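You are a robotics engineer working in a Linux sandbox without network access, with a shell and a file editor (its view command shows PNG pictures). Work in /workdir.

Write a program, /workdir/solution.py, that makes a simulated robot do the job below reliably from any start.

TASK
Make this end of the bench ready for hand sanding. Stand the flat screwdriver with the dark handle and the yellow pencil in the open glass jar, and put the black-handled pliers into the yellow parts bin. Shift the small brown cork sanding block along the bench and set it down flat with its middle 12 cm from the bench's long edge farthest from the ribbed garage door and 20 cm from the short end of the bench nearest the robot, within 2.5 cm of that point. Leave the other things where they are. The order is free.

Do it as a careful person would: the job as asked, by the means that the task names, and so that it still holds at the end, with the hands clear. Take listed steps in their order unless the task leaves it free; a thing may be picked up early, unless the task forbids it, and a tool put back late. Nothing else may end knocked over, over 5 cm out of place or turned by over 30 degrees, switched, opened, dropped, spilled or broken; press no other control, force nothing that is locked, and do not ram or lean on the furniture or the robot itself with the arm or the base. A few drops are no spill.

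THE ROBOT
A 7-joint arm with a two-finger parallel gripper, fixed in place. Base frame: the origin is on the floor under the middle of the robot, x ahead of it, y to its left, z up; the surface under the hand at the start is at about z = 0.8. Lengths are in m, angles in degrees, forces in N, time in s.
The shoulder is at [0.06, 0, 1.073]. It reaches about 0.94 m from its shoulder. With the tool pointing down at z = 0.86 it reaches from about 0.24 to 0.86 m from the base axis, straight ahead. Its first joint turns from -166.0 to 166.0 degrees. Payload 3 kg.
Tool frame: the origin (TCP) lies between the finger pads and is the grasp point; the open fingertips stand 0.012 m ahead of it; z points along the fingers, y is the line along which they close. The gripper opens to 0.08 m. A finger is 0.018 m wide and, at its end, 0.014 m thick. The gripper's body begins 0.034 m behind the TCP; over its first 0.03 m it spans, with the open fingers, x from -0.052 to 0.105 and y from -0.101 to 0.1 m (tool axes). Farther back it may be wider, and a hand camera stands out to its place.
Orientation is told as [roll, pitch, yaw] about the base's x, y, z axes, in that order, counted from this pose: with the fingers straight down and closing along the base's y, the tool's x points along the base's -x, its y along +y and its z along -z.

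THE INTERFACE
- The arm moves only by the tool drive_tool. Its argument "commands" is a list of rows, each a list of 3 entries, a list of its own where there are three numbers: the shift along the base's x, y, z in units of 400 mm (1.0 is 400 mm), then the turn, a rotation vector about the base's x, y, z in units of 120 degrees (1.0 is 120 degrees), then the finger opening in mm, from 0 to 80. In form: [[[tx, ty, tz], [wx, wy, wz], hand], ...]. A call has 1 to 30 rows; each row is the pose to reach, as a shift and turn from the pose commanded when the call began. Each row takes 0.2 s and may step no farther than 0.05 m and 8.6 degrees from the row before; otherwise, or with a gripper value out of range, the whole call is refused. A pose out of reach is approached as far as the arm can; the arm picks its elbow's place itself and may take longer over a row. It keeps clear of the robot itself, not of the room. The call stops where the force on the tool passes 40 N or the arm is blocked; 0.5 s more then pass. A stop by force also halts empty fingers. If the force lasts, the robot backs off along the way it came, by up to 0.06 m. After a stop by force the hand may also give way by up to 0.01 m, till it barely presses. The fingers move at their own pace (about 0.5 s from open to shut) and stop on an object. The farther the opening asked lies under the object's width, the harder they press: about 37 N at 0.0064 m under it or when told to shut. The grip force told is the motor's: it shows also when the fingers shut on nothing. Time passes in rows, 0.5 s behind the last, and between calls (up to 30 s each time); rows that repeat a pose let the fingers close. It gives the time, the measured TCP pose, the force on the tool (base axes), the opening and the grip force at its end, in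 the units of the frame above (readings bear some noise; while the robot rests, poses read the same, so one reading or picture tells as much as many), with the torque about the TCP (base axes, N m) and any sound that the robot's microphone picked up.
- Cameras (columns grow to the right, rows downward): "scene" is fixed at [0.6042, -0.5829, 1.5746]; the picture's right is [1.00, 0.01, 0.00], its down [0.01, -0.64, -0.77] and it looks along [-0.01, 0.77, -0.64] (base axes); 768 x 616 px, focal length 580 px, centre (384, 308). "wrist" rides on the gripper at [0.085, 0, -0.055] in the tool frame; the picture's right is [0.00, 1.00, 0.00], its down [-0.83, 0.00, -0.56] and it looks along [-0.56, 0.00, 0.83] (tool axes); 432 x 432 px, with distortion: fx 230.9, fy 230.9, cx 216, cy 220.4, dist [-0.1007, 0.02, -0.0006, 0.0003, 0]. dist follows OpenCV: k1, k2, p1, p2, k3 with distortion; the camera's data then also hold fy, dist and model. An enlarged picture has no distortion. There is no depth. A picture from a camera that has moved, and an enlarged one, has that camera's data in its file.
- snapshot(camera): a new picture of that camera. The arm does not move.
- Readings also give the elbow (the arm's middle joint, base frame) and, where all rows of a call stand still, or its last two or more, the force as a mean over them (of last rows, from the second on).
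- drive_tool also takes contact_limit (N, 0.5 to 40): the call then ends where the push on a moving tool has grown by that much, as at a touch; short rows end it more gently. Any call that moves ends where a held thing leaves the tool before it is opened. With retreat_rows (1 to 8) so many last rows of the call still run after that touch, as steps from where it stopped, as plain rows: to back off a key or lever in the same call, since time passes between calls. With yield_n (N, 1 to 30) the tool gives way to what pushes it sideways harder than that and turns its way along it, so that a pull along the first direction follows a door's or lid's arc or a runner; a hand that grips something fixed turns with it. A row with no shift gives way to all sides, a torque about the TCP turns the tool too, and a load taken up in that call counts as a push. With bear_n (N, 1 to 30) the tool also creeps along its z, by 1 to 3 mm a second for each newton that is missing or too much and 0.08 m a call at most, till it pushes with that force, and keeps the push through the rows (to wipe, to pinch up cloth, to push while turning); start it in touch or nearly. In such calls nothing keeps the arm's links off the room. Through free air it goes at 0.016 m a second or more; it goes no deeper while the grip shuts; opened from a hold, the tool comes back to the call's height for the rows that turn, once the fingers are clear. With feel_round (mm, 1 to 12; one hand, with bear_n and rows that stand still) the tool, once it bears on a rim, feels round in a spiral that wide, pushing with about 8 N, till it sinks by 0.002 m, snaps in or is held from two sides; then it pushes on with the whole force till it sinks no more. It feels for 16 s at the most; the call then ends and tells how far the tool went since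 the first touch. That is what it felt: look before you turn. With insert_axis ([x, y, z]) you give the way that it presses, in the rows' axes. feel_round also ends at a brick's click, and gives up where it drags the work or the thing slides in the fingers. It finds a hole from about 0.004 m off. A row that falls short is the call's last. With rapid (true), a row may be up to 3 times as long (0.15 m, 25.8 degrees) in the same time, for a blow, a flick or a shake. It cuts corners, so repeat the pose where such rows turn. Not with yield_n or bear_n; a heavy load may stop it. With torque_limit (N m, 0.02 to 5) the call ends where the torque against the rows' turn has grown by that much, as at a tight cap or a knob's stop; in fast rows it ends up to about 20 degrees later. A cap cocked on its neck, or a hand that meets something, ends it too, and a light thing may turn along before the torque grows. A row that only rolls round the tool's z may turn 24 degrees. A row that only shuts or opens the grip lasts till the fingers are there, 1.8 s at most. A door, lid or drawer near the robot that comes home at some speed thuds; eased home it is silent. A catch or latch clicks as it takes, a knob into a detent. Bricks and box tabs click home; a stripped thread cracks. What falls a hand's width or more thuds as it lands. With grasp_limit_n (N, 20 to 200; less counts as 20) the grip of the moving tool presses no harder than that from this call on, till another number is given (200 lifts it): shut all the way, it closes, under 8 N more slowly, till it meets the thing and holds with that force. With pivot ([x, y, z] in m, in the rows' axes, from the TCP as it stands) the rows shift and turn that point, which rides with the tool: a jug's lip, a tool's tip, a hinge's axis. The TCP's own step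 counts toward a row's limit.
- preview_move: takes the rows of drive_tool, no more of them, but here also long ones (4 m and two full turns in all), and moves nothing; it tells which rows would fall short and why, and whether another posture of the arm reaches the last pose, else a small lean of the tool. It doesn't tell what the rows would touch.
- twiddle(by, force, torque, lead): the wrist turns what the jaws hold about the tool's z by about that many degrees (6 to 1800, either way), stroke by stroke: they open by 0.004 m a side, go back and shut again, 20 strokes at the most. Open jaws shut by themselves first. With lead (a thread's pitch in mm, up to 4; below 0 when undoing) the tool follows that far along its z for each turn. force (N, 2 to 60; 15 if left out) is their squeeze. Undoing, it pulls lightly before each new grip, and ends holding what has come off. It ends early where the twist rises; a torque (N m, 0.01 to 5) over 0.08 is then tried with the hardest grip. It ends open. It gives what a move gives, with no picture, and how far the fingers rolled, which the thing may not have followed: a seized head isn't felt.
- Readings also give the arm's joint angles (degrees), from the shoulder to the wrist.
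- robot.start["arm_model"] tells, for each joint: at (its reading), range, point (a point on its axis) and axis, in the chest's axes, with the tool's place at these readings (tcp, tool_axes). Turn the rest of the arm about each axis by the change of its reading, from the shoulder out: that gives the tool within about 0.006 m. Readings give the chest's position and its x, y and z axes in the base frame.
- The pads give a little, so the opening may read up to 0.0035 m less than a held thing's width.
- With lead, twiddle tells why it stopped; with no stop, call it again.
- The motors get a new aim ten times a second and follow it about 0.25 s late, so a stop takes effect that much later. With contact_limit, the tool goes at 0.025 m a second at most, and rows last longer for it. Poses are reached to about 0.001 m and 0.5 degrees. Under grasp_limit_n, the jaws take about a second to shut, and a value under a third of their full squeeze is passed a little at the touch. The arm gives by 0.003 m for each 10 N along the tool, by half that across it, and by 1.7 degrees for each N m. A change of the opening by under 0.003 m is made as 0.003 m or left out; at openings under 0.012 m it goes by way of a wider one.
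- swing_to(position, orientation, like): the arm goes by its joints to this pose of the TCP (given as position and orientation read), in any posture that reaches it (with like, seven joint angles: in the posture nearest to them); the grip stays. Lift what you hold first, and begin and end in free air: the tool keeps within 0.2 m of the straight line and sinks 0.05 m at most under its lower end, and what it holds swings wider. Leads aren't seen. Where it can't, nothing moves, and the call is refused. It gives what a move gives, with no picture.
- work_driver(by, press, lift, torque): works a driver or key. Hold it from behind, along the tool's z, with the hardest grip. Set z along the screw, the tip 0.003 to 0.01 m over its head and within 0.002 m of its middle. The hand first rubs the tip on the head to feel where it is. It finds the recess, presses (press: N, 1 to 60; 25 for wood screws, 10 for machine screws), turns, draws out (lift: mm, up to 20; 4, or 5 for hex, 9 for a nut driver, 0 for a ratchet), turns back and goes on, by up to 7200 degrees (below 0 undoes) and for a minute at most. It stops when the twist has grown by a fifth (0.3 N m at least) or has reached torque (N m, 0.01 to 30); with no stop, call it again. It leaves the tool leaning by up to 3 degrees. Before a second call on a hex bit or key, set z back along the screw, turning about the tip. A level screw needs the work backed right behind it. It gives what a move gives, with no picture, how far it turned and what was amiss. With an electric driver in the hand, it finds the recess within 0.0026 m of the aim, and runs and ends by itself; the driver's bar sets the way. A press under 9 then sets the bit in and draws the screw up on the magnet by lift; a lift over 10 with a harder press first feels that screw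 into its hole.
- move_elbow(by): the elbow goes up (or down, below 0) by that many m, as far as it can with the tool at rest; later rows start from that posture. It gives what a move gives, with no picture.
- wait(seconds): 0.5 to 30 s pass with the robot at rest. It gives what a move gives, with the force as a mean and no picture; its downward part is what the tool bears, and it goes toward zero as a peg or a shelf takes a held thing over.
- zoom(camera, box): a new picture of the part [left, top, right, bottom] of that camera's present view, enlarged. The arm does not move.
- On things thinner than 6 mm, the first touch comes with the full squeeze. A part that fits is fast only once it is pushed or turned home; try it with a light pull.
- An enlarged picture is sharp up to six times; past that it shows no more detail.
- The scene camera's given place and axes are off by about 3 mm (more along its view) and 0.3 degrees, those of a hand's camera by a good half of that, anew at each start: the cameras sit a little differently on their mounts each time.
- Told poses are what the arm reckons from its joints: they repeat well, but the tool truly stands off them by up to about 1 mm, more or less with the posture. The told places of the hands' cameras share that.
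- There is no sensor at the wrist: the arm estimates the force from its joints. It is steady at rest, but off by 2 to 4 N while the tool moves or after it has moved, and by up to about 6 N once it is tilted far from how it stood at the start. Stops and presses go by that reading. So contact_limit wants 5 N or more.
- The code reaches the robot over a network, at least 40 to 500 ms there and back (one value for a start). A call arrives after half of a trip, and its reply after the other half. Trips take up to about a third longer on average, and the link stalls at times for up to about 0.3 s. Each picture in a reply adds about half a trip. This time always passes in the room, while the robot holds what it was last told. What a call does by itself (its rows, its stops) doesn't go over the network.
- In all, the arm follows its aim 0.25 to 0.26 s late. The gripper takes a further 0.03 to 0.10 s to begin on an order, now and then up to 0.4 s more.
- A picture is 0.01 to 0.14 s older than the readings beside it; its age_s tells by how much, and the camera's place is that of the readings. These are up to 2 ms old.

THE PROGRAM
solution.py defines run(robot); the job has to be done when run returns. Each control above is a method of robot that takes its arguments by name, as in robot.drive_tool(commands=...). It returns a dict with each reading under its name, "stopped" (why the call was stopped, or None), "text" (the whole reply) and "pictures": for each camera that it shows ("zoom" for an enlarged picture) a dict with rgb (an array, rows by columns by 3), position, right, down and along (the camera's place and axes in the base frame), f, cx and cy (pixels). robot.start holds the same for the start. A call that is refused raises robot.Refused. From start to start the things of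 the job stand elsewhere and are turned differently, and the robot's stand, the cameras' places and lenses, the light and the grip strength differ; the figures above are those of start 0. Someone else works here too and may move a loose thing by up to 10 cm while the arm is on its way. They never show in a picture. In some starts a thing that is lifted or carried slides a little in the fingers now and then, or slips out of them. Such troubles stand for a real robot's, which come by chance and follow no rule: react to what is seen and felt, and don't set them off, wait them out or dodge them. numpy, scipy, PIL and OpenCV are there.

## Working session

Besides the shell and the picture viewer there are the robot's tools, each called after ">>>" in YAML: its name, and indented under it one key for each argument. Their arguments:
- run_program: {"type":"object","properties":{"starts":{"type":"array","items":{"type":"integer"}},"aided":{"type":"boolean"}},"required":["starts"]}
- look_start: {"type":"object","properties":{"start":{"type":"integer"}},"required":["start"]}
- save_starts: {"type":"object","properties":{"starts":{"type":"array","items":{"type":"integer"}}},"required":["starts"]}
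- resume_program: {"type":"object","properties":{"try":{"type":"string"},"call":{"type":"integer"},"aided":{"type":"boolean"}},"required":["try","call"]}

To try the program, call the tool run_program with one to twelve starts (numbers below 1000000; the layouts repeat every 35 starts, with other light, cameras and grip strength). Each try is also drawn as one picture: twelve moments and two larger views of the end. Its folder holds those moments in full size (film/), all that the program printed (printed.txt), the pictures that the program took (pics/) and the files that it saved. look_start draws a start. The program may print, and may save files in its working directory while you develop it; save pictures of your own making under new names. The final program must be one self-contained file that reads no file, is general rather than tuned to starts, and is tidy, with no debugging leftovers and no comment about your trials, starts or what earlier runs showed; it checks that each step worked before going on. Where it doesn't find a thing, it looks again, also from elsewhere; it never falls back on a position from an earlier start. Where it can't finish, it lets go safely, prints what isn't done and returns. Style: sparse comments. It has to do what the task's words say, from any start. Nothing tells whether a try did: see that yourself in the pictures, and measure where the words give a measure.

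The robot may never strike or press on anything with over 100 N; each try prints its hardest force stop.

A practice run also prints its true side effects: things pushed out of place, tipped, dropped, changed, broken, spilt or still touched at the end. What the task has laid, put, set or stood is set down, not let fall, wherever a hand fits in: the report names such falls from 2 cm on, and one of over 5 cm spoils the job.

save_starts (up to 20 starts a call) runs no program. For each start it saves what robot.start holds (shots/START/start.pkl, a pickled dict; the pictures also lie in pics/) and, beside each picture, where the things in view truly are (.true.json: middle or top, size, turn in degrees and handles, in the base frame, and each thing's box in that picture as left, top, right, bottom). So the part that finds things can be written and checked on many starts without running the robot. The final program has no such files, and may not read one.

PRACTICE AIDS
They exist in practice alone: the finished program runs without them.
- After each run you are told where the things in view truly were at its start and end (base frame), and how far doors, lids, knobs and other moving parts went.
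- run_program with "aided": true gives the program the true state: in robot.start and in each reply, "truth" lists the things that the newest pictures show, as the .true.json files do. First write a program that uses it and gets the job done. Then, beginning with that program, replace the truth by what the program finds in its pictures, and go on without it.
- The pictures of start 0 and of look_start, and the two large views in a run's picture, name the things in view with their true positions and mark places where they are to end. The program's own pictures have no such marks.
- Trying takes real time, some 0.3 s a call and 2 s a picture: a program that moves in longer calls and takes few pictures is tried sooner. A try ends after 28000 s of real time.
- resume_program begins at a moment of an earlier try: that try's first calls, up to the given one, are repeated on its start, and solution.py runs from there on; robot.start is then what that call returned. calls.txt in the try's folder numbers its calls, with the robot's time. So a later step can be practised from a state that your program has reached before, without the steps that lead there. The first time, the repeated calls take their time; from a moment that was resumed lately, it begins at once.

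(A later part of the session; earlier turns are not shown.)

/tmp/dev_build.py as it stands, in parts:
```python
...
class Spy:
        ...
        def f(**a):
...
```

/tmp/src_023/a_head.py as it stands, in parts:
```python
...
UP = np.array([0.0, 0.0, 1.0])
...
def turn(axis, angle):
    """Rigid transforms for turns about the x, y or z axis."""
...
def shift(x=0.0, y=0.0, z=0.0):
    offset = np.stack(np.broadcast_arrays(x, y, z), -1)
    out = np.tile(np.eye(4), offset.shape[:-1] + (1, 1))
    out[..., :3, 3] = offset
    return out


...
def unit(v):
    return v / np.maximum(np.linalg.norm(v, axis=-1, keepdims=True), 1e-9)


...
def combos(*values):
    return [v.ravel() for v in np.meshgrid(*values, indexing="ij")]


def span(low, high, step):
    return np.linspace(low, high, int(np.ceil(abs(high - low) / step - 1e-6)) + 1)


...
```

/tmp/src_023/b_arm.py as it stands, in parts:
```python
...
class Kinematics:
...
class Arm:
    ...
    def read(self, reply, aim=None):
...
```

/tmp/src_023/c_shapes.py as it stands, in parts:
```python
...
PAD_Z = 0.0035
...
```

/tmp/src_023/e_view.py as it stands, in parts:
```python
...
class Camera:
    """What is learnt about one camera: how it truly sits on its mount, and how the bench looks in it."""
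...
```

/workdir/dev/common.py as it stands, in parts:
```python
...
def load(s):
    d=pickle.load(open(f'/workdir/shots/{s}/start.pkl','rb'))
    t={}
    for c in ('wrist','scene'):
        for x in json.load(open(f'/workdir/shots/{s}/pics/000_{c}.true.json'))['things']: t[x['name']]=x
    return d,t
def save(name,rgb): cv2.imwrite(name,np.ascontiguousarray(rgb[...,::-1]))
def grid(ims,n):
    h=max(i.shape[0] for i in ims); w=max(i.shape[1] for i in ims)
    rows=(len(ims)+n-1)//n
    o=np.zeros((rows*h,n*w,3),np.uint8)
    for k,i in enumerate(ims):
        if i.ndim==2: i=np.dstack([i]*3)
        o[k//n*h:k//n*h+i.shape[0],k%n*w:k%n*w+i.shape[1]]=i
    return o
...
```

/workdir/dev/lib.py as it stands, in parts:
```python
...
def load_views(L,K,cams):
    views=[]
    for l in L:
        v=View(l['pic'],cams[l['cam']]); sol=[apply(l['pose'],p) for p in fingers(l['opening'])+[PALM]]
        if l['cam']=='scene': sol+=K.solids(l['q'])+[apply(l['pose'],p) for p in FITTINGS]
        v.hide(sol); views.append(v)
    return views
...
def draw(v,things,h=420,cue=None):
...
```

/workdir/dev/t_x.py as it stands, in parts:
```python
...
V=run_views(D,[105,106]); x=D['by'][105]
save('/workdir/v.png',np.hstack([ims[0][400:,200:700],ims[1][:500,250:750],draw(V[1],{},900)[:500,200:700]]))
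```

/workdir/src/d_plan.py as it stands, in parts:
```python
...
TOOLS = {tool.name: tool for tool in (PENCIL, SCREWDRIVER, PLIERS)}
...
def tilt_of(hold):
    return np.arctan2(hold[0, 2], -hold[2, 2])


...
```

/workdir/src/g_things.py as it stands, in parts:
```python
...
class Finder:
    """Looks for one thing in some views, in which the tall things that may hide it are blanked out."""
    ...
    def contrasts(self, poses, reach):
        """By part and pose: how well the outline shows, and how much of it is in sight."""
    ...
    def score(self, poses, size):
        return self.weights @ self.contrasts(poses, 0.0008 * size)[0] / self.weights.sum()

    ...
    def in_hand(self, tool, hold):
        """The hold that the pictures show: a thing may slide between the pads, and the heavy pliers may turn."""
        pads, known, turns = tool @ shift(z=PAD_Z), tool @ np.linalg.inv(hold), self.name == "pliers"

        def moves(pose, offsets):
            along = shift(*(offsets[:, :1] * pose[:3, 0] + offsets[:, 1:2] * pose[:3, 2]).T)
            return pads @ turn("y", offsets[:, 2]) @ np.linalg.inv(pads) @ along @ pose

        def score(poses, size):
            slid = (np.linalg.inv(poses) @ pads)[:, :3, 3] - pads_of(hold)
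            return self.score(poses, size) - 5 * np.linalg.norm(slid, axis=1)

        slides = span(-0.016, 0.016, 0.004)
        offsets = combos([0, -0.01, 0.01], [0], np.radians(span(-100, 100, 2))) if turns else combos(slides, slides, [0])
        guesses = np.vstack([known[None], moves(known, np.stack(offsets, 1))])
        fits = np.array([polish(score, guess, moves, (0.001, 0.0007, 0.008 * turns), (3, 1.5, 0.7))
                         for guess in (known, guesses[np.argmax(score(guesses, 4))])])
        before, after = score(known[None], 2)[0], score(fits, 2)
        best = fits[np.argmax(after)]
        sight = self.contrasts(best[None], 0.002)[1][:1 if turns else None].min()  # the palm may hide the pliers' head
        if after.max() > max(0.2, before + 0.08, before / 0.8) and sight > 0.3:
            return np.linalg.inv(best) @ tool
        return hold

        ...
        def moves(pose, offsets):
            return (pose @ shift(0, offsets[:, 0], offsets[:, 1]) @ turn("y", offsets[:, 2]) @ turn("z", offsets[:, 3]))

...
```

```bash
cd /workdir/dev && cat > mk_held.py <<'E'
from lib import *
TN={'pencil':'pencil','screwdriver':'flat screwdriver'}
out=[]
for d in sorted(sum([glob.glob(f'/workdir/runs/{p}*') for p in ('012','013','014','017','022','026')],[])):
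    r,s=d.split('/')[-1].split('_start')
    try: D=pickle.load(open(d+'/pics.pkl','rb'))
    except Exception: continue
    by={x['n']:x for x in D['pics']}; first={}
    for x in D['pics']:
        if not x['held']: first={}
        if x['cam']!='scene' or not x['held'] or x['held'][0] not in TN or x['n']-1 not in by: continue
        name,hold=x['held']; t=x['truth'].get(TN[name]); first.setdefault(name,hold)
        if not t or 'jar' not in x['things'] or np.linalg.norm((x['pose']-x['things']['jar'])[:2,3])>.13 or x['pose'][2,2]>-.1: continue
        p=x['pose']@np.linalg.inv(first[name])
        if abs(p[2,0])<.7: continue
        out.append(dict(tag=f"{r}:{s}:{x['n']}",name=name,hold=first[name],t=t,pics=[by[x['n']-1],x],start=D['start'],cams=D['cams']))
pickle.dump(out,open('/tmp/held.pkl','wb')); print(len(out))
E
python mk_held.py; cat > t_held.py <<'E'
from lib import *
import sys,time
C=pickle.load(open('/tmp/held.pkl','rb'))
def views(c):
    cams={'scene':Camera(1),'wrist':Camera(.6)}
    for k,(e,col) in c['cams'].items(): cams[k].error,cams[k].bench_colour=e,np.float32(col)
    L=[dict(x,pic=dict(x['pic'],rgb=cv2.imdecode(x['pic']['rgb'],1))) for x in c['pics']]
    return load_views(L,Kinematics(c['start']),cams)
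def tip_err(c,hold):
    tool=c['pics'][0]['pose']; t=c['t']; p0=tool@np.linalg.inv(c['hold']); p=tool@np.linalg.inv(hold)
    if c['name']=='screwdriver':
        a=np.radians(t['tilt']+1-np.degrees(np.arccos(p0[2,2]))); ax=(p0@turn('y',a))[:3,0]
    else:
        # the centre's offset gives the turn about the pads
        ax=unit(np.array(t['centre'])-(tool@shift(z=PAD_Z))[:3,3]); ax=p0[:3,0]*np.sign(ax@p0[:3,0])
        c0=np.degrees(np.arccos(abs(p0[2,0]))); a=np.radians(180-t['tilt']-c0); h=unit(ax*[1,1,0]) if c0>1 else p0[:3,2]
        ax=np.cos(np.radians(c0)+a)*-UP+np.sin(np.radians(c0)+a)*h
    R=TOOLS[c['name']].reach; e=np.sign(-c['hold'][0,3])
    return (np.array(t['centre'])+R*ax-(p@shift(e*R))[:3,3])@p0[:3,2]*1000
if __name__=='__main__':
    for c in [c for c in C if c['name'].startswith(sys.argv[1])][int(sys.argv[2])::2]:
        tool=c['pics'][0]['pose']; f=Finder(c['name'],views(c),{}); t0=time.time(); h=f.in_hand(tool,c['hold'])
        sc=lambda h:f.score((tool@np.linalg.inv(h))[None],2)[0]
        print(c['tag'],'low' if tool[2,3]<1.03 else 'up ','tip %4.0f -> %4.0f'%(tip_err(c,c['hold']),tip_err(c,h)),'' if h is c['hold'] else 'turn %.0f'%np.degrees(tilt_of(h)-tilt_of(c['hold'])),'score %.2f %.2f'%(sc(c['hold']),sc(h)),'%.1fs'%(time.time()-t0),flush=True)
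E
cd .. && python - <<'E'
def sub(p,a,b):
    s=open(p).read(); assert s.count(a)==1,(p,a,s.count(a)); open(p,'w').write(s.replace(a,b))
g='src/g_things.py'
sub(g,'''a thing may slide between the pads, and the heavy pliers may turn."""''','''a thing may slide between the pads, and a tool may turn there."""''')
sub(g,'''tool @ np.linalg.inv(hold), self.name == "pliers"''','''tool @ np.linalg.inv(hold), self.name in TOOLS''')
sub(g,'''        slides = span(-0.016, 0.016, 0.004)
        offsets = combos([0, -0.01, 0.01], [0], np.radians(span(-100, 100, 2))) if turns else combos(slides, slides, [0])
        guesses = np.vstack([known[None], moves(known, np.stack(offsets, 1))])
''','''        slides = span(-0.016, 0.016, 0.004)
        offsets = np.hstack([combos([0, -0.01, 0.01], [0], turns * np.radians(span(-100, 100, 2))), combos(slides, slides, [0])])
        guesses = moves(known, offsets.T)
''')
sub(g,'''[1][:1 if turns else None].min()  # the palm may hide the pliers' head''','''[1][0, 0]  # the palm may hide all but the handle''')
E
cd dev; (python t_held.py scr 0 > /tmp/c0 & python t_held.py scr 1 > /tmp/c1; wait); sort -k2,2 -k1,1 /tmp/c0 /tmp/c1
```

```text
175
012:70:181 low tip  -14 ->   -1 turn 3 score 0.22 0.48 0.0s
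012:71:337 low tip   -0 ->    9 turn 5 score 0.31 0.45 0.1s
012:72:150 low tip    2 ->    2  score 0.35 0.35 0.0s
012:73:152 low tip    1 ->    1  score 0.46 0.46 0.1s
012:74:129 low tip   -5 ->   -5  score -0.00 -0.00 0.0s
012:75:99 low tip    2 ->    2  score 0.49 0.49 0.0s
012:78:94 low tip    0 ->    0  score 0.60 0.60 0.0s
012:79:148 low tip    1 ->    1  score 0.39 0.39 0.1s
012:80:124 low tip    1 ->    1  score 0.43 0.43 0.0s
013:74:121 low tip   -9 -> -100 turn -29 score 0.00 0.29 0.0s
013:76:170 low tip    1 ->    1  score 0.36 0.36 0.0s
013:77:124 low tip    1 ->    1  score 0.20 0.20 0.0s
013:82:95 low tip   -1 ->   -1  score -0.01 -0.01 0.0s
013:83:150 low tip   18 ->  -13 turn -9 score 0.28 0.49 0.1s
013:84:126 low tip    0 ->    0  score 0.33 0.33 0.0s
013:85:128 low tip    1 ->   -2 turn -1 score 0.31 0.41 0.0s
013:86:178 low tip    1 ->  -13 turn -4 score 0.16 0.30 0.1s
013:88:167 low tip    1 ->    1  score 0.41 0.41 0.1s
013:89:98 low tip    1 ->   -5 turn -2 score 0.23 0.46 0.0s
013:90:123 low tip   -1 ->   -1  score 0.40 0.40 0.1s
014:87:175 low tip    1 ->    1  score 0.50 0.50 0.0s
014:91:96 low tip  -11 ->   -3 turn 2 score 0.11 0.48 0.0s
017:100:117 low tip  -23 -> -114 turn -30 score -0.00 0.21 0.0s
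017:101:184 low tip    2 ->    2  score 0.36 0.36 0.1s
017:102:142 low tip    2 ->   -5 turn -1 score 0.30 0.48 0.0s
017:103:106 low tip    8 ->    8  score -0.11 -0.11 0.1s
017:92:109 low tip    2 ->    2  score 0.30 0.30 0.0s
017:93:141 low tip   -3 ->   -3  score 0.21 0.21 0.0s
017:94:119 low tip    3 ->    3  score 0.24 0.24 0.0s
017:95:162 low tip    1 ->    1  score 0.29 0.29 0.1s
017:97:141 low tip   -6 ->   -6  score 0.48 0.48 0.1s
017:98:113 low tip   -8 ->    1 turn 3 score 0.25 0.39 0.1s
017:99:154 low tip  -32 ->   -3 turn 9 score 0.16 0.42 0.0s
022:96:151 low tip    1 ->    1  score -0.01 -0.01 0.0s
022:97:131 low tip    1 ->    1  score 0.02 0.02 0.0s
026:103:125 low tip  -10 ->  -10  score -0.01 -0.01 0.0s
026:108:185 low tip   -9 ->   -9  score 0.42 0.42 0.1s
026:113:94 low tip    4 ->    4  score 0.00 0.00 0.0s
026:115:124 low tip -162 -> -162  score -0.06 -0.06 0.0s
012:70:173 up  tip  -15 ->   -1 turn 5 score 0.16 0.38 0.0s
012:70:177 up  tip  -14 ->   -1 turn 3 score 0.08 0.55 0.0s
012:71:329 up  tip    1 ->    1  score 0.62 0.62 0.0s
012:71:333 up  tip    0 ->    0  score 0.63 0.63 0.0s
012:72:145 up  tip    2 ->    2  score 0.29 0.29 0.1s
012:73:147 up  tip    1 ->    1  score 0.41 0.41 0.0s
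012:74:122 up  tip   -5 -> -104 turn -33 score 0.00 0.31 0.0s
012:74:125 up  tip   -5 ->   -5  score -0.02 -0.02 0.0s
012:75:95 up  tip    1 ->    1  score 0.39 0.39 0.1s
012:78:90 up  tip    0 ->    0  score 0.71 0.71 0.0s
012:79:144 up  tip   -0 ->   -0  score 0.49 0.49 0.1s
012:80:120 up  tip    0 ->    0  score 0.56 0.56 0.0s
013:74:117 up  tip   -9 -> -105 turn -31 score -0.00 0.28 0.0s
013:76:166 up  tip    2 ->    2  score 0.52 0.52 0.0s
013:77:116 up  tip    1 ->    4 turn 0 score 0.29 0.39 0.0s
013:77:120 up  tip    1 ->    1  score 0.37 0.37 0.0s
013:82:91 up  tip   -0 ->   -0  score 0.00 0.00 0.0s
013:83:143 up  tip    1 ->  -14 turn -3 score 0.45 0.64 0.0s
013:83:146 up  tip    1 ->  -15 turn -4 score 0.42 0.62 0.0s
013:84:122 up  tip   -0 ->   -0  score 0.51 0.51 0.1s
013:85:121 up  tip    1 ->   -3 turn -0 score 0.32 0.51 0.1s
013:85:124 up  tip    1 ->   -3 turn -1 score 0.26 0.47 0.0s
013:86:174 up  tip    1 ->    1  score 0.37 0.37 0.0s
013:88:163 up  tip    0 ->    0  score 0.53 0.53 0.1s
013:89:91 up  tip    1 ->   -4 turn -2 score 0.21 0.59 0.0s
013:89:94 up  tip    1 ->   -5 turn -2 score 0.22 0.60 0.1s
013:90:119 up  tip   -1 ->   -1  score 0.34 0.34 0.0s
014:87:170 up  tip    2 ->   -1 turn -1 score 0.50 0.66 0.0s
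014:91:89 up  tip  -11 ->   -3 turn 2 score 0.04 0.54 0.0s
014:91:92 up  tip  -11 ->   -3 turn 2 score 0.03 0.56 0.0s
017:100:113 up  tip  -25 ->  -25  score -0.00 -0.00 0.0s
017:101:180 up  tip    2 ->    2  score 0.54 0.54 0.1s
017:102:136 up  tip    1 ->   -5 turn -1 score 0.52 0.71 0.0s
017:103:102 up  tip    1 ->    1  score -0.09 -0.09 0.0s
017:92:105 up  tip    2 ->   -1 turn -1 score 0.35 0.49 0.0s
017:93:135 up  tip   -4 ->   -1 turn -1 score 0.31 0.44 0.0s
017:94:115 up  tip    1 ->    1  score 0.48 0.48 0.1s
017:95:157 up  tip    1 ->    1  score 0.28 0.28 0.0s
017:97:136 up  tip    1 ->    1  score 0.63 0.63 0.0s
017:98:106 up  tip  -22 ->   -1 turn 6 score 0.14 0.34 0.0s
017:99:150 up  tip  -32 ->   -2 turn 9 score 0.11 0.33 0.0s
022:96:147 up  tip    2 ->    2  score 0.16 0.16 0.1s
022:97:126 up  tip    1 ->    1  score 0.15 0.15 0.0s
026:103:121 up  tip   -9 ->   -9  score 0.03 0.03 0.0s
026:108:181 up  tip  -11 ->  -11  score 0.35 0.35 0.1s
026:113:90 up  tip    0 ->    0  score -0.00 -0.00 0.0s
026:115:120 up  tip  -25 ->  -25  score 0.38 0.38 0.0s
```

```bash
cd /workdir/dev && cat > v_held.py <<'E'
from t_held import *
ims=[]
for tag in sys.argv[1:]:
    c=[c for c in C if c['tag']==tag][0]; tool=c['pics'][0]['pose']; V=views(c); h=Finder(c['name'],V,{}).in_hand(tool,c['hold'])
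    for v in V:
        im=draw(v,{c['name']+' new':tool@np.linalg.inv(h),c['name']:tool@np.linalg.inv(c['hold'])},380); cv2.putText(im,tag,(4,14),0,.5,(0,255,0)); ims.append(im)
save('/workdir/v.png',grid(ims,4))
E
python v_held.py 013:74:117 017:100:113 026:115:120 026:115:124 013:83:143 022:96:151 026:113:90 017:103:102
```

```text
(no output)
```

View /workdir/v.png

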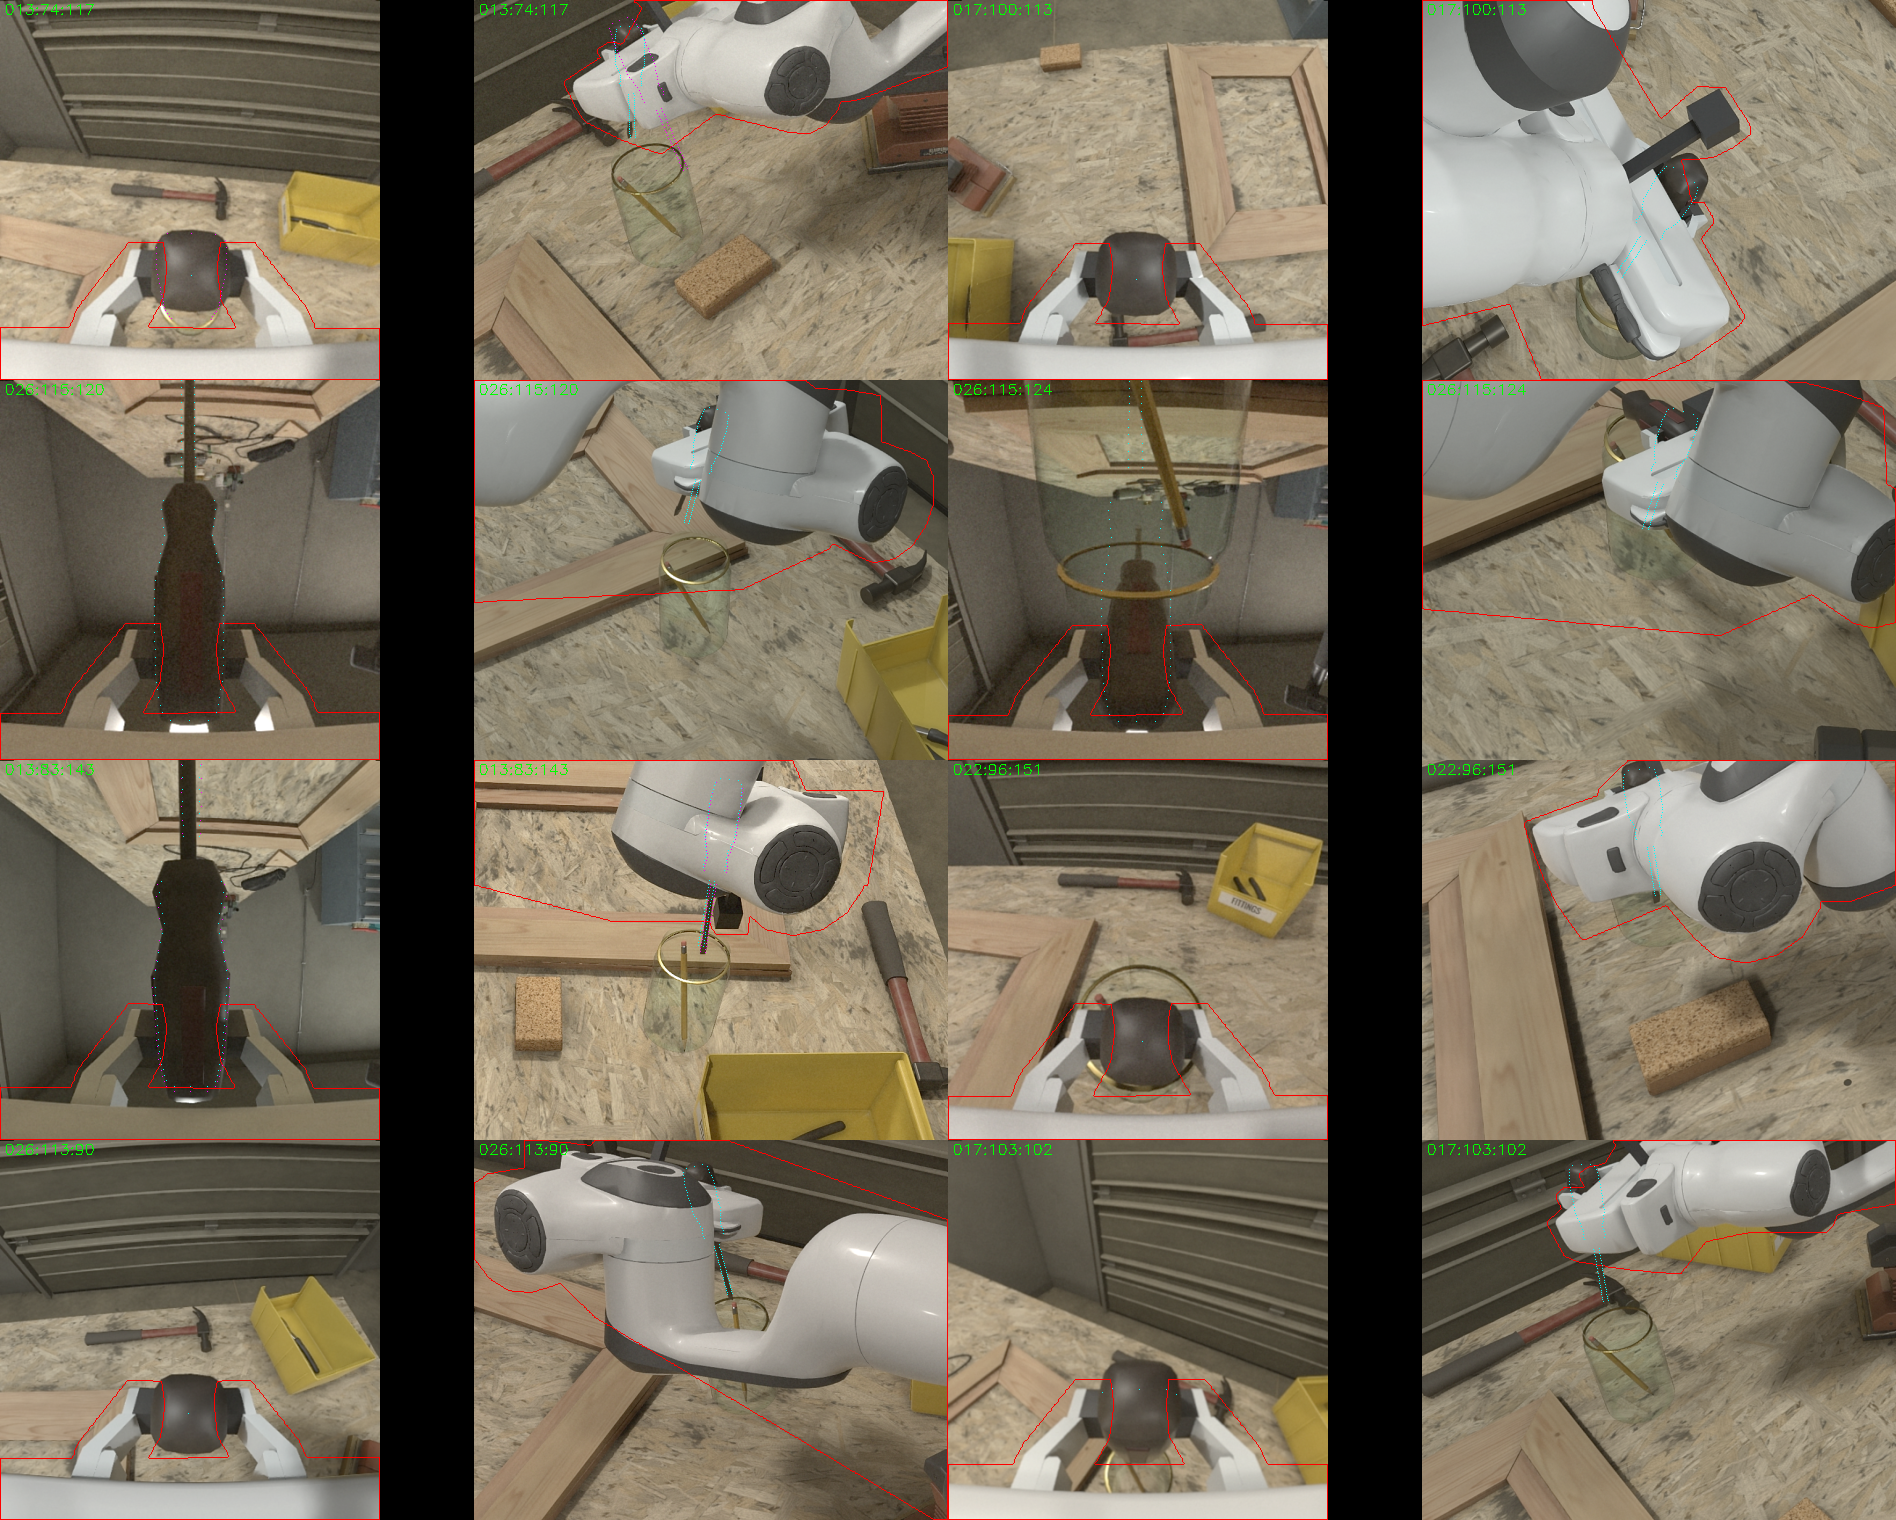

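```bash
cd /workdir && python - <<'E'
def sub(p,a,b):
    s=open(p).read(); assert s.count(a)==1,(p,a,s.count(a)); open(p,'w').write(s.replace(a,b))
g='src/g_things.py'
sub(g,'''        sight = self.contrasts(best[None], 0.002)[1][0, 0]  # the palm may hide all but the handle
''','''        sight = self.contrasts(np.array([known, best]), 0.002)[1][0].min()  # the palm may hide all but the handle
''')
E
cd dev; sed -i "s/'%.1fs'%(time.time()-t0)/'sight',f.contrasts((tool@np.linalg.inv(h))[None],.002)[1][:,0].round(2),f.contrasts((tool@np.linalg.inv(h))[None],.002)[0][:,0].round(2)/" t_held.py; (python t_held.py scr 0 > /tmp/c0 & python t_held.py scr 1 > /tmp/c1; wait); sort -k2,2 -k1,1 /tmp/c0 /tmp/c1 | awk '$2=="low" || /turn/'; (python t_held.py pen 0 > /tmp/c0 & python t_held.py pen 1 > /tmp/c1; wait); sort -k2,2 -k1,1 /tmp/c0 /tmp/c1 | awk '$2=="low" || /turn/ || $4>7 || $4<-7'
```

```text
012:70:181 low tip  -14 ->   -1 turn 3 score 0.22 0.48 sight [1.12 1.93] [0.56 0.42]
012:71:337 low tip   -0 ->    9 turn 5 score 0.31 0.45 sight [0.79 1.51] [0.39 0.61]
012:72:150 low tip    2 ->    2  score 0.35 0.35 sight [0.66 0.63] [0.3  0.49]
012:73:152 low tip    1 ->    1  score 0.46 0.46 sight [0.74 0.57] [0.35 0.56]
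012:74:129 low tip   -5 ->   -5  score -0.00 -0.00 sight [0.08 0.  ] [-0.  0.]
012:75:99 low tip    2 ->    2  score 0.49 0.49 sight [0.7  0.57] [0.46 0.57]
012:78:94 low tip    0 ->    0  score 0.60 0.60 sight [0.74 0.63] [0.67 0.55]
012:79:148 low tip    1 ->    1  score 0.39 0.39 sight [0.7  0.57] [0.2  0.57]
012:80:124 low tip    1 ->    1  score 0.43 0.43 sight [0.87 1.51] [0.44 0.48]
013:74:121 low tip   -9 ->   -9  score 0.00 0.00 sight [0.08 0.  ] [0. 0.]
013:76:170 low tip    1 ->    1  score 0.36 0.36 sight [0.91 1.36] [0.27 0.53]
013:77:124 low tip    1 ->    1  score 0.20 0.20 sight [1.03 1.77] [0.24 0.3 ]
013:82:95 low tip   -1 ->   -1  score -0.01 -0.01 sight [0.08 0.  ] [-0.01  0.  ]
013:83:150 low tip   18 ->  -13 turn -9 score 0.28 0.49 sight [0.66 0.47] [0.46 0.52]
013:84:126 low tip    0 ->    0  score 0.33 0.33 sight [0.7  0.83] [0.37 0.39]
013:85:128 low tip    1 ->   -2 turn -1 score 0.31 0.41 sight [1.12 1.83] [0.42 0.45]
013:86:178 low tip    1 ->  -13 turn -4 score 0.16 0.30 sight [0.74 0.31] [0.3  0.38]
013:88:167 low tip    1 ->    1  score 0.41 0.41 sight [0.74 0.57] [0.3 0.5]
013:89:98 low tip    1 ->   -5 turn -2 score 0.23 0.46 sight [0.7  1.72] [0.25 0.72]
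013:90:123 low tip   -1 ->   -1  score 0.40 0.40 sight [0.66 0.63] [0.29 0.53]
014:87:175 low tip    1 ->    1  score 0.50 0.50 sight [0.74 1.83] [0.52 0.54]
014:91:96 low tip  -11 ->   -3 turn 2 score 0.11 0.48 sight [1.12 1.98] [0.34 0.65]
017:100:117 low tip  -23 ->  -23  score -0.00 -0.00 sight [0.08 0.  ] [-0.  0.]
017:101:184 low tip    2 ->    2  score 0.36 0.36 sight [0.7  0.31] [0.3  0.43]
017:102:142 low tip    2 ->   -5 turn -1 score 0.30 0.48 sight [0.7  1.41] [0.47 0.5 ]
017:103:106 low tip    8 ->    8  score -0.11 -0.11 sight [0.08 0.26] [-0.   -0.22]
017:92:109 low tip    2 ->    2  score 0.30 0.30 sight [0.91 1.46] [0.34 0.39]
017:93:141 low tip   -3 ->   -3  score 0.21 0.21 sight [1.12 1.83] [0.21 0.31]
017:94:119 low tip    3 ->    3  score 0.24 0.24 sight [0.66 0.63] [0.21 0.34]
017:95:162 low tip    1 ->    1  score 0.29 0.29 sight [0.66 0.73] [0.25 0.43]
017:97:141 low tip   -6 ->   -6  score 0.48 0.48 sight [0.7  0.26] [0.45 0.53]
017:98:113 low tip   -8 ->    1 turn 3 score 0.25 0.39 sight [0.62 1.25] [0.23 0.61]
017:99:154 low tip  -32 ->   -3 turn 9 score 0.16 0.42 sight [0.7  1.04] [0.17 0.68]
022:96:151 low tip    1 ->    1  score -0.01 -0.01 sight [0.08 0.  ] [-0.02  0.  ]
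022:97:131 low tip    1 ->    1  score 0.02 0.02 sight [0.17 0.  ] [0.04 0.  ]
026:103:125 low tip  -10 ->  -10  score -0.01 -0.01 sight [0.08 0.26] [ 0.02 -0.07]
026:108:185 low tip   -9 ->   -9  score 0.42 0.42 sight [0.7  0.57] [0.28 0.57]
026:113:94 low tip    4 ->    4  score 0.00 0.00 sight [0.08 0.  ] [0. 0.]
026:115:124 low tip -162 -> -162  score -0.06 -0.06 sight [0.66 0.63] [-0.03 -0.09]
012:70:173 up  tip  -15 ->   -1 turn 5 score 0.16 0.38 sight [0.7 1.2] [0.24 0.55]
012:70:177 up  tip  -14 ->   -1 turn 3 score 0.08 0.55 sight [1.24 1.93] [0.32 0.81]
013:77:116 up  tip    1 ->    4 turn 0 score 0.29 0.39 sight [1.37 1.77] [0.33 0.55]
013:83:143 up  tip    1 ->  -14 turn -3 score 0.45 0.64 sight [0.58 0.73] [0.54 0.79]
013:83:146 up  tip    1 ->  -15 turn -4 score 0.42 0.62 sight [0.66 0.73] [0.49 0.79]
013:85:121 up  tip    1 ->   -3 turn -0 score 0.32 0.51 sight [1.03 1.83] [0.32 0.71]
013:85:124 up  tip    1 ->   -3 turn -1 score 0.26 0.47 sight [1.03 1.83] [0.29 0.73]
013:89:91 up  tip    1 ->   -4 turn -2 score 0.21 0.59 sight [0.95 1.77] [0.4  0.81]
013:89:94 up  tip    1 ->   -5 turn -2 score 0.22 0.60 sight [0.95 1.77] [0.43 0.82]
014:87:170 up  tip    2 ->   -1 turn -1 score 0.50 0.66 sight [0.79 1.77] [0.52 0.82]
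014:91:89 up  tip  -11 ->   -3 turn 2 score 0.04 0.54 sight [1.16 1.98] [0.5 0.6]
014:91:92 up  tip  -11 ->   -3 turn 2 score 0.03 0.56 sight [1.16 1.98] [0.51 0.63]
017:102:136 up  tip    1 ->   -5 turn -1 score 0.52 0.71 sight [0.79 1.41] [0.55 0.88]
017:92:105 up  tip    2 ->   -1 turn -1 score 0.35 0.49 sight [0.91 1.46] [0.41 0.68]
017:93:135 up  tip   -4 ->   -1 turn -1 score 0.31 0.44 sight [1.16 1.93] [0.25 0.68]
017:98:106 up  tip  -22 ->   -1 turn 6 score 0.14 0.34 sight [0.66 2.03] [0.19 0.56]
017:99:150 up  tip  -32 ->   -2 turn 9 score 0.11 0.33 sight [0.74 1.51] [0.31 0.38]
012:70:94 low tip   -7 ->   -7  score 0.72 0.72 sight [1.94] [0.72]
012:71:80 low tip   -1 ->   -1  score 0.80 0.80 sight [1.59] [0.8]
012:72:64 low tip    0 ->    0  score 0.72 0.72 sight [1.69] [0.75]
012:73:66 low tip    1 ->    1  score 0.81 0.81 sight [1.76] [0.82]
012:74:65 low tip    1 ->    1  score 0.68 0.68 sight [1.48] [0.72]
012:75:39 low tip   -2 ->   -2  score 0.76 0.76 sight [1.34] [0.76]
012:78:38 low tip    0 ->    0  score 0.76 0.76 sight [1.16] [0.76]
012:79:65 low tip   -0 ->   -0  score 0.77 0.77 sight [1.66] [0.81]
012:80:66 low tip    0 ->    0  score 0.70 0.70 sight [1.73] [0.77]
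012:81:66 low tip   -0 ->   -0  score 0.69 0.69 sight [1.94] [0.72]
013:74:65 low tip   -1 ->   -1  score 0.76 0.76 sight [1.48] [0.77]
013:76:68 low tip   -9 ->    1 turn 3 score 0.44 0.75 sight [1.73] [0.73]
013:77:37 low tip   -0 ->   -0  score 0.76 0.76 sight [1.76] [0.75]
013:82:37 low tip    0 ->    0  score 0.85 0.85 sight [1.69] [0.85]
013:83:66 low tip  -16 ->    6 turn 9 score 0.12 0.52 sight [1.87] [0.55]
013:84:64 low tip   -2 ->   -2  score 0.61 0.61 sight [1.69] [0.71]
013:85:41 low tip   -7 ->   -7  score 0.64 0.64 sight [1.27] [0.61]
013:86:64 low tip   -0 ->   -0  score 0.78 0.78 sight [1.06] [0.8]
013:88:64 low tip    0 ->    0  score 0.72 0.72 sight [1.76] [0.76]
013:89:37 low tip    0 ->    0  score 0.78 0.78 sight [1.94] [0.79]
013:90:66 low tip   -3 ->   -3  score 0.71 0.71 sight [1.87] [0.75]
014:87:90 low tip   -1 ->   -1  score 0.78 0.78 sight [1.94] [0.79]
014:91:38 low tip    1 ->    1  score 0.42 0.42 sight [1.38] [0.54]
017:100:45 low tip   -1 ->   -1  score 0.76 0.76 sight [1.06] [0.81]
017:101:84 low tip   -2 ->    9 turn 3 score 0.41 0.61 sight [1.52] [0.67]
017:102:43 low tip    0 ->    0  score 0.74 0.74 sight [1.62] [0.75]
017:103:44 low tip   -0 ->   -0  score 0.77 0.77 sight [1.84] [0.77]
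017:92:41 low tip    0 ->    0  score 0.63 0.63 sight [1.55] [0.7]
017:93:70 low tip   -0 ->   -0  score 0.78 0.78 sight [1.09] [0.8]
017:94:43 low tip   -1 ->  -48 turn -20 score 0.26 0.44 sight [0.85] [0.52]
017:95:43 low tip   -1 ->   -1  score 0.81 0.81 sight [1.38] [0.79]
017:97:41 low tip   -0 ->   -0  score 0.69 0.69 sight [0.99] [0.73]
017:98:41 low tip   -4 ->   -4  score 0.81 0.81 sight [1.09] [0.81]
017:99:69 low tip    0 ->    0  score 0.79 0.79 sight [1.98] [0.8]
022:96:68 low tip    1 ->    1  score 0.76 0.76 sight [1.73] [0.76]
022:97:39 low tip    0 ->    0  score 0.60 0.60 sight [1.02] [0.68]
026:103:38 low tip   -0 ->   -0  score 0.79 0.79 sight [1.87] [0.78]
026:108:69 low tip   -3 ->    1 turn 1 score 0.51 0.71 sight [1.59] [0.77]
026:113:38 low tip   -2 ->   -2  score 0.73 0.73 sight [1.09] [0.75]
026:115:66 low tip   -1 ->   -1  score 0.77 0.77 sight [1.52] [0.78]
013:76:61 up  tip   -6 ->    3 turn 3 score 0.38 0.61 sight [1.94] [0.61]
013:76:64 up  tip   -6 ->    4 turn 6 score 0.39 0.62 sight [1.87] [0.63]
013:83:62 up  tip  -14 ->    6 turn 8 score 0.14 0.54 sight [2.01] [0.61]
013:85:34 up  tip   -5 ->   -1 turn 2 score 0.57 0.82 sight [1.62] [0.82]
013:85:37 up  tip   -6 ->   -0 turn 2 score 0.55 0.82 sight [1.66] [0.81]
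017:101:79 up  tip   -2 ->    7 turn 3 score 0.42 0.79 sight [1.8] [0.78]
017:94:36 up  tip   -0 ->  -39 turn -16 score 0.38 0.51 sight [0.85] [0.61]
017:94:39 up  tip   -1 ->  -65 turn -29 score 0.21 0.38 sight [0.81] [0.49]
026:108:63 up  tip   -3 ->    1 turn 1 score 0.46 0.75 sight [1.84] [0.78]
```

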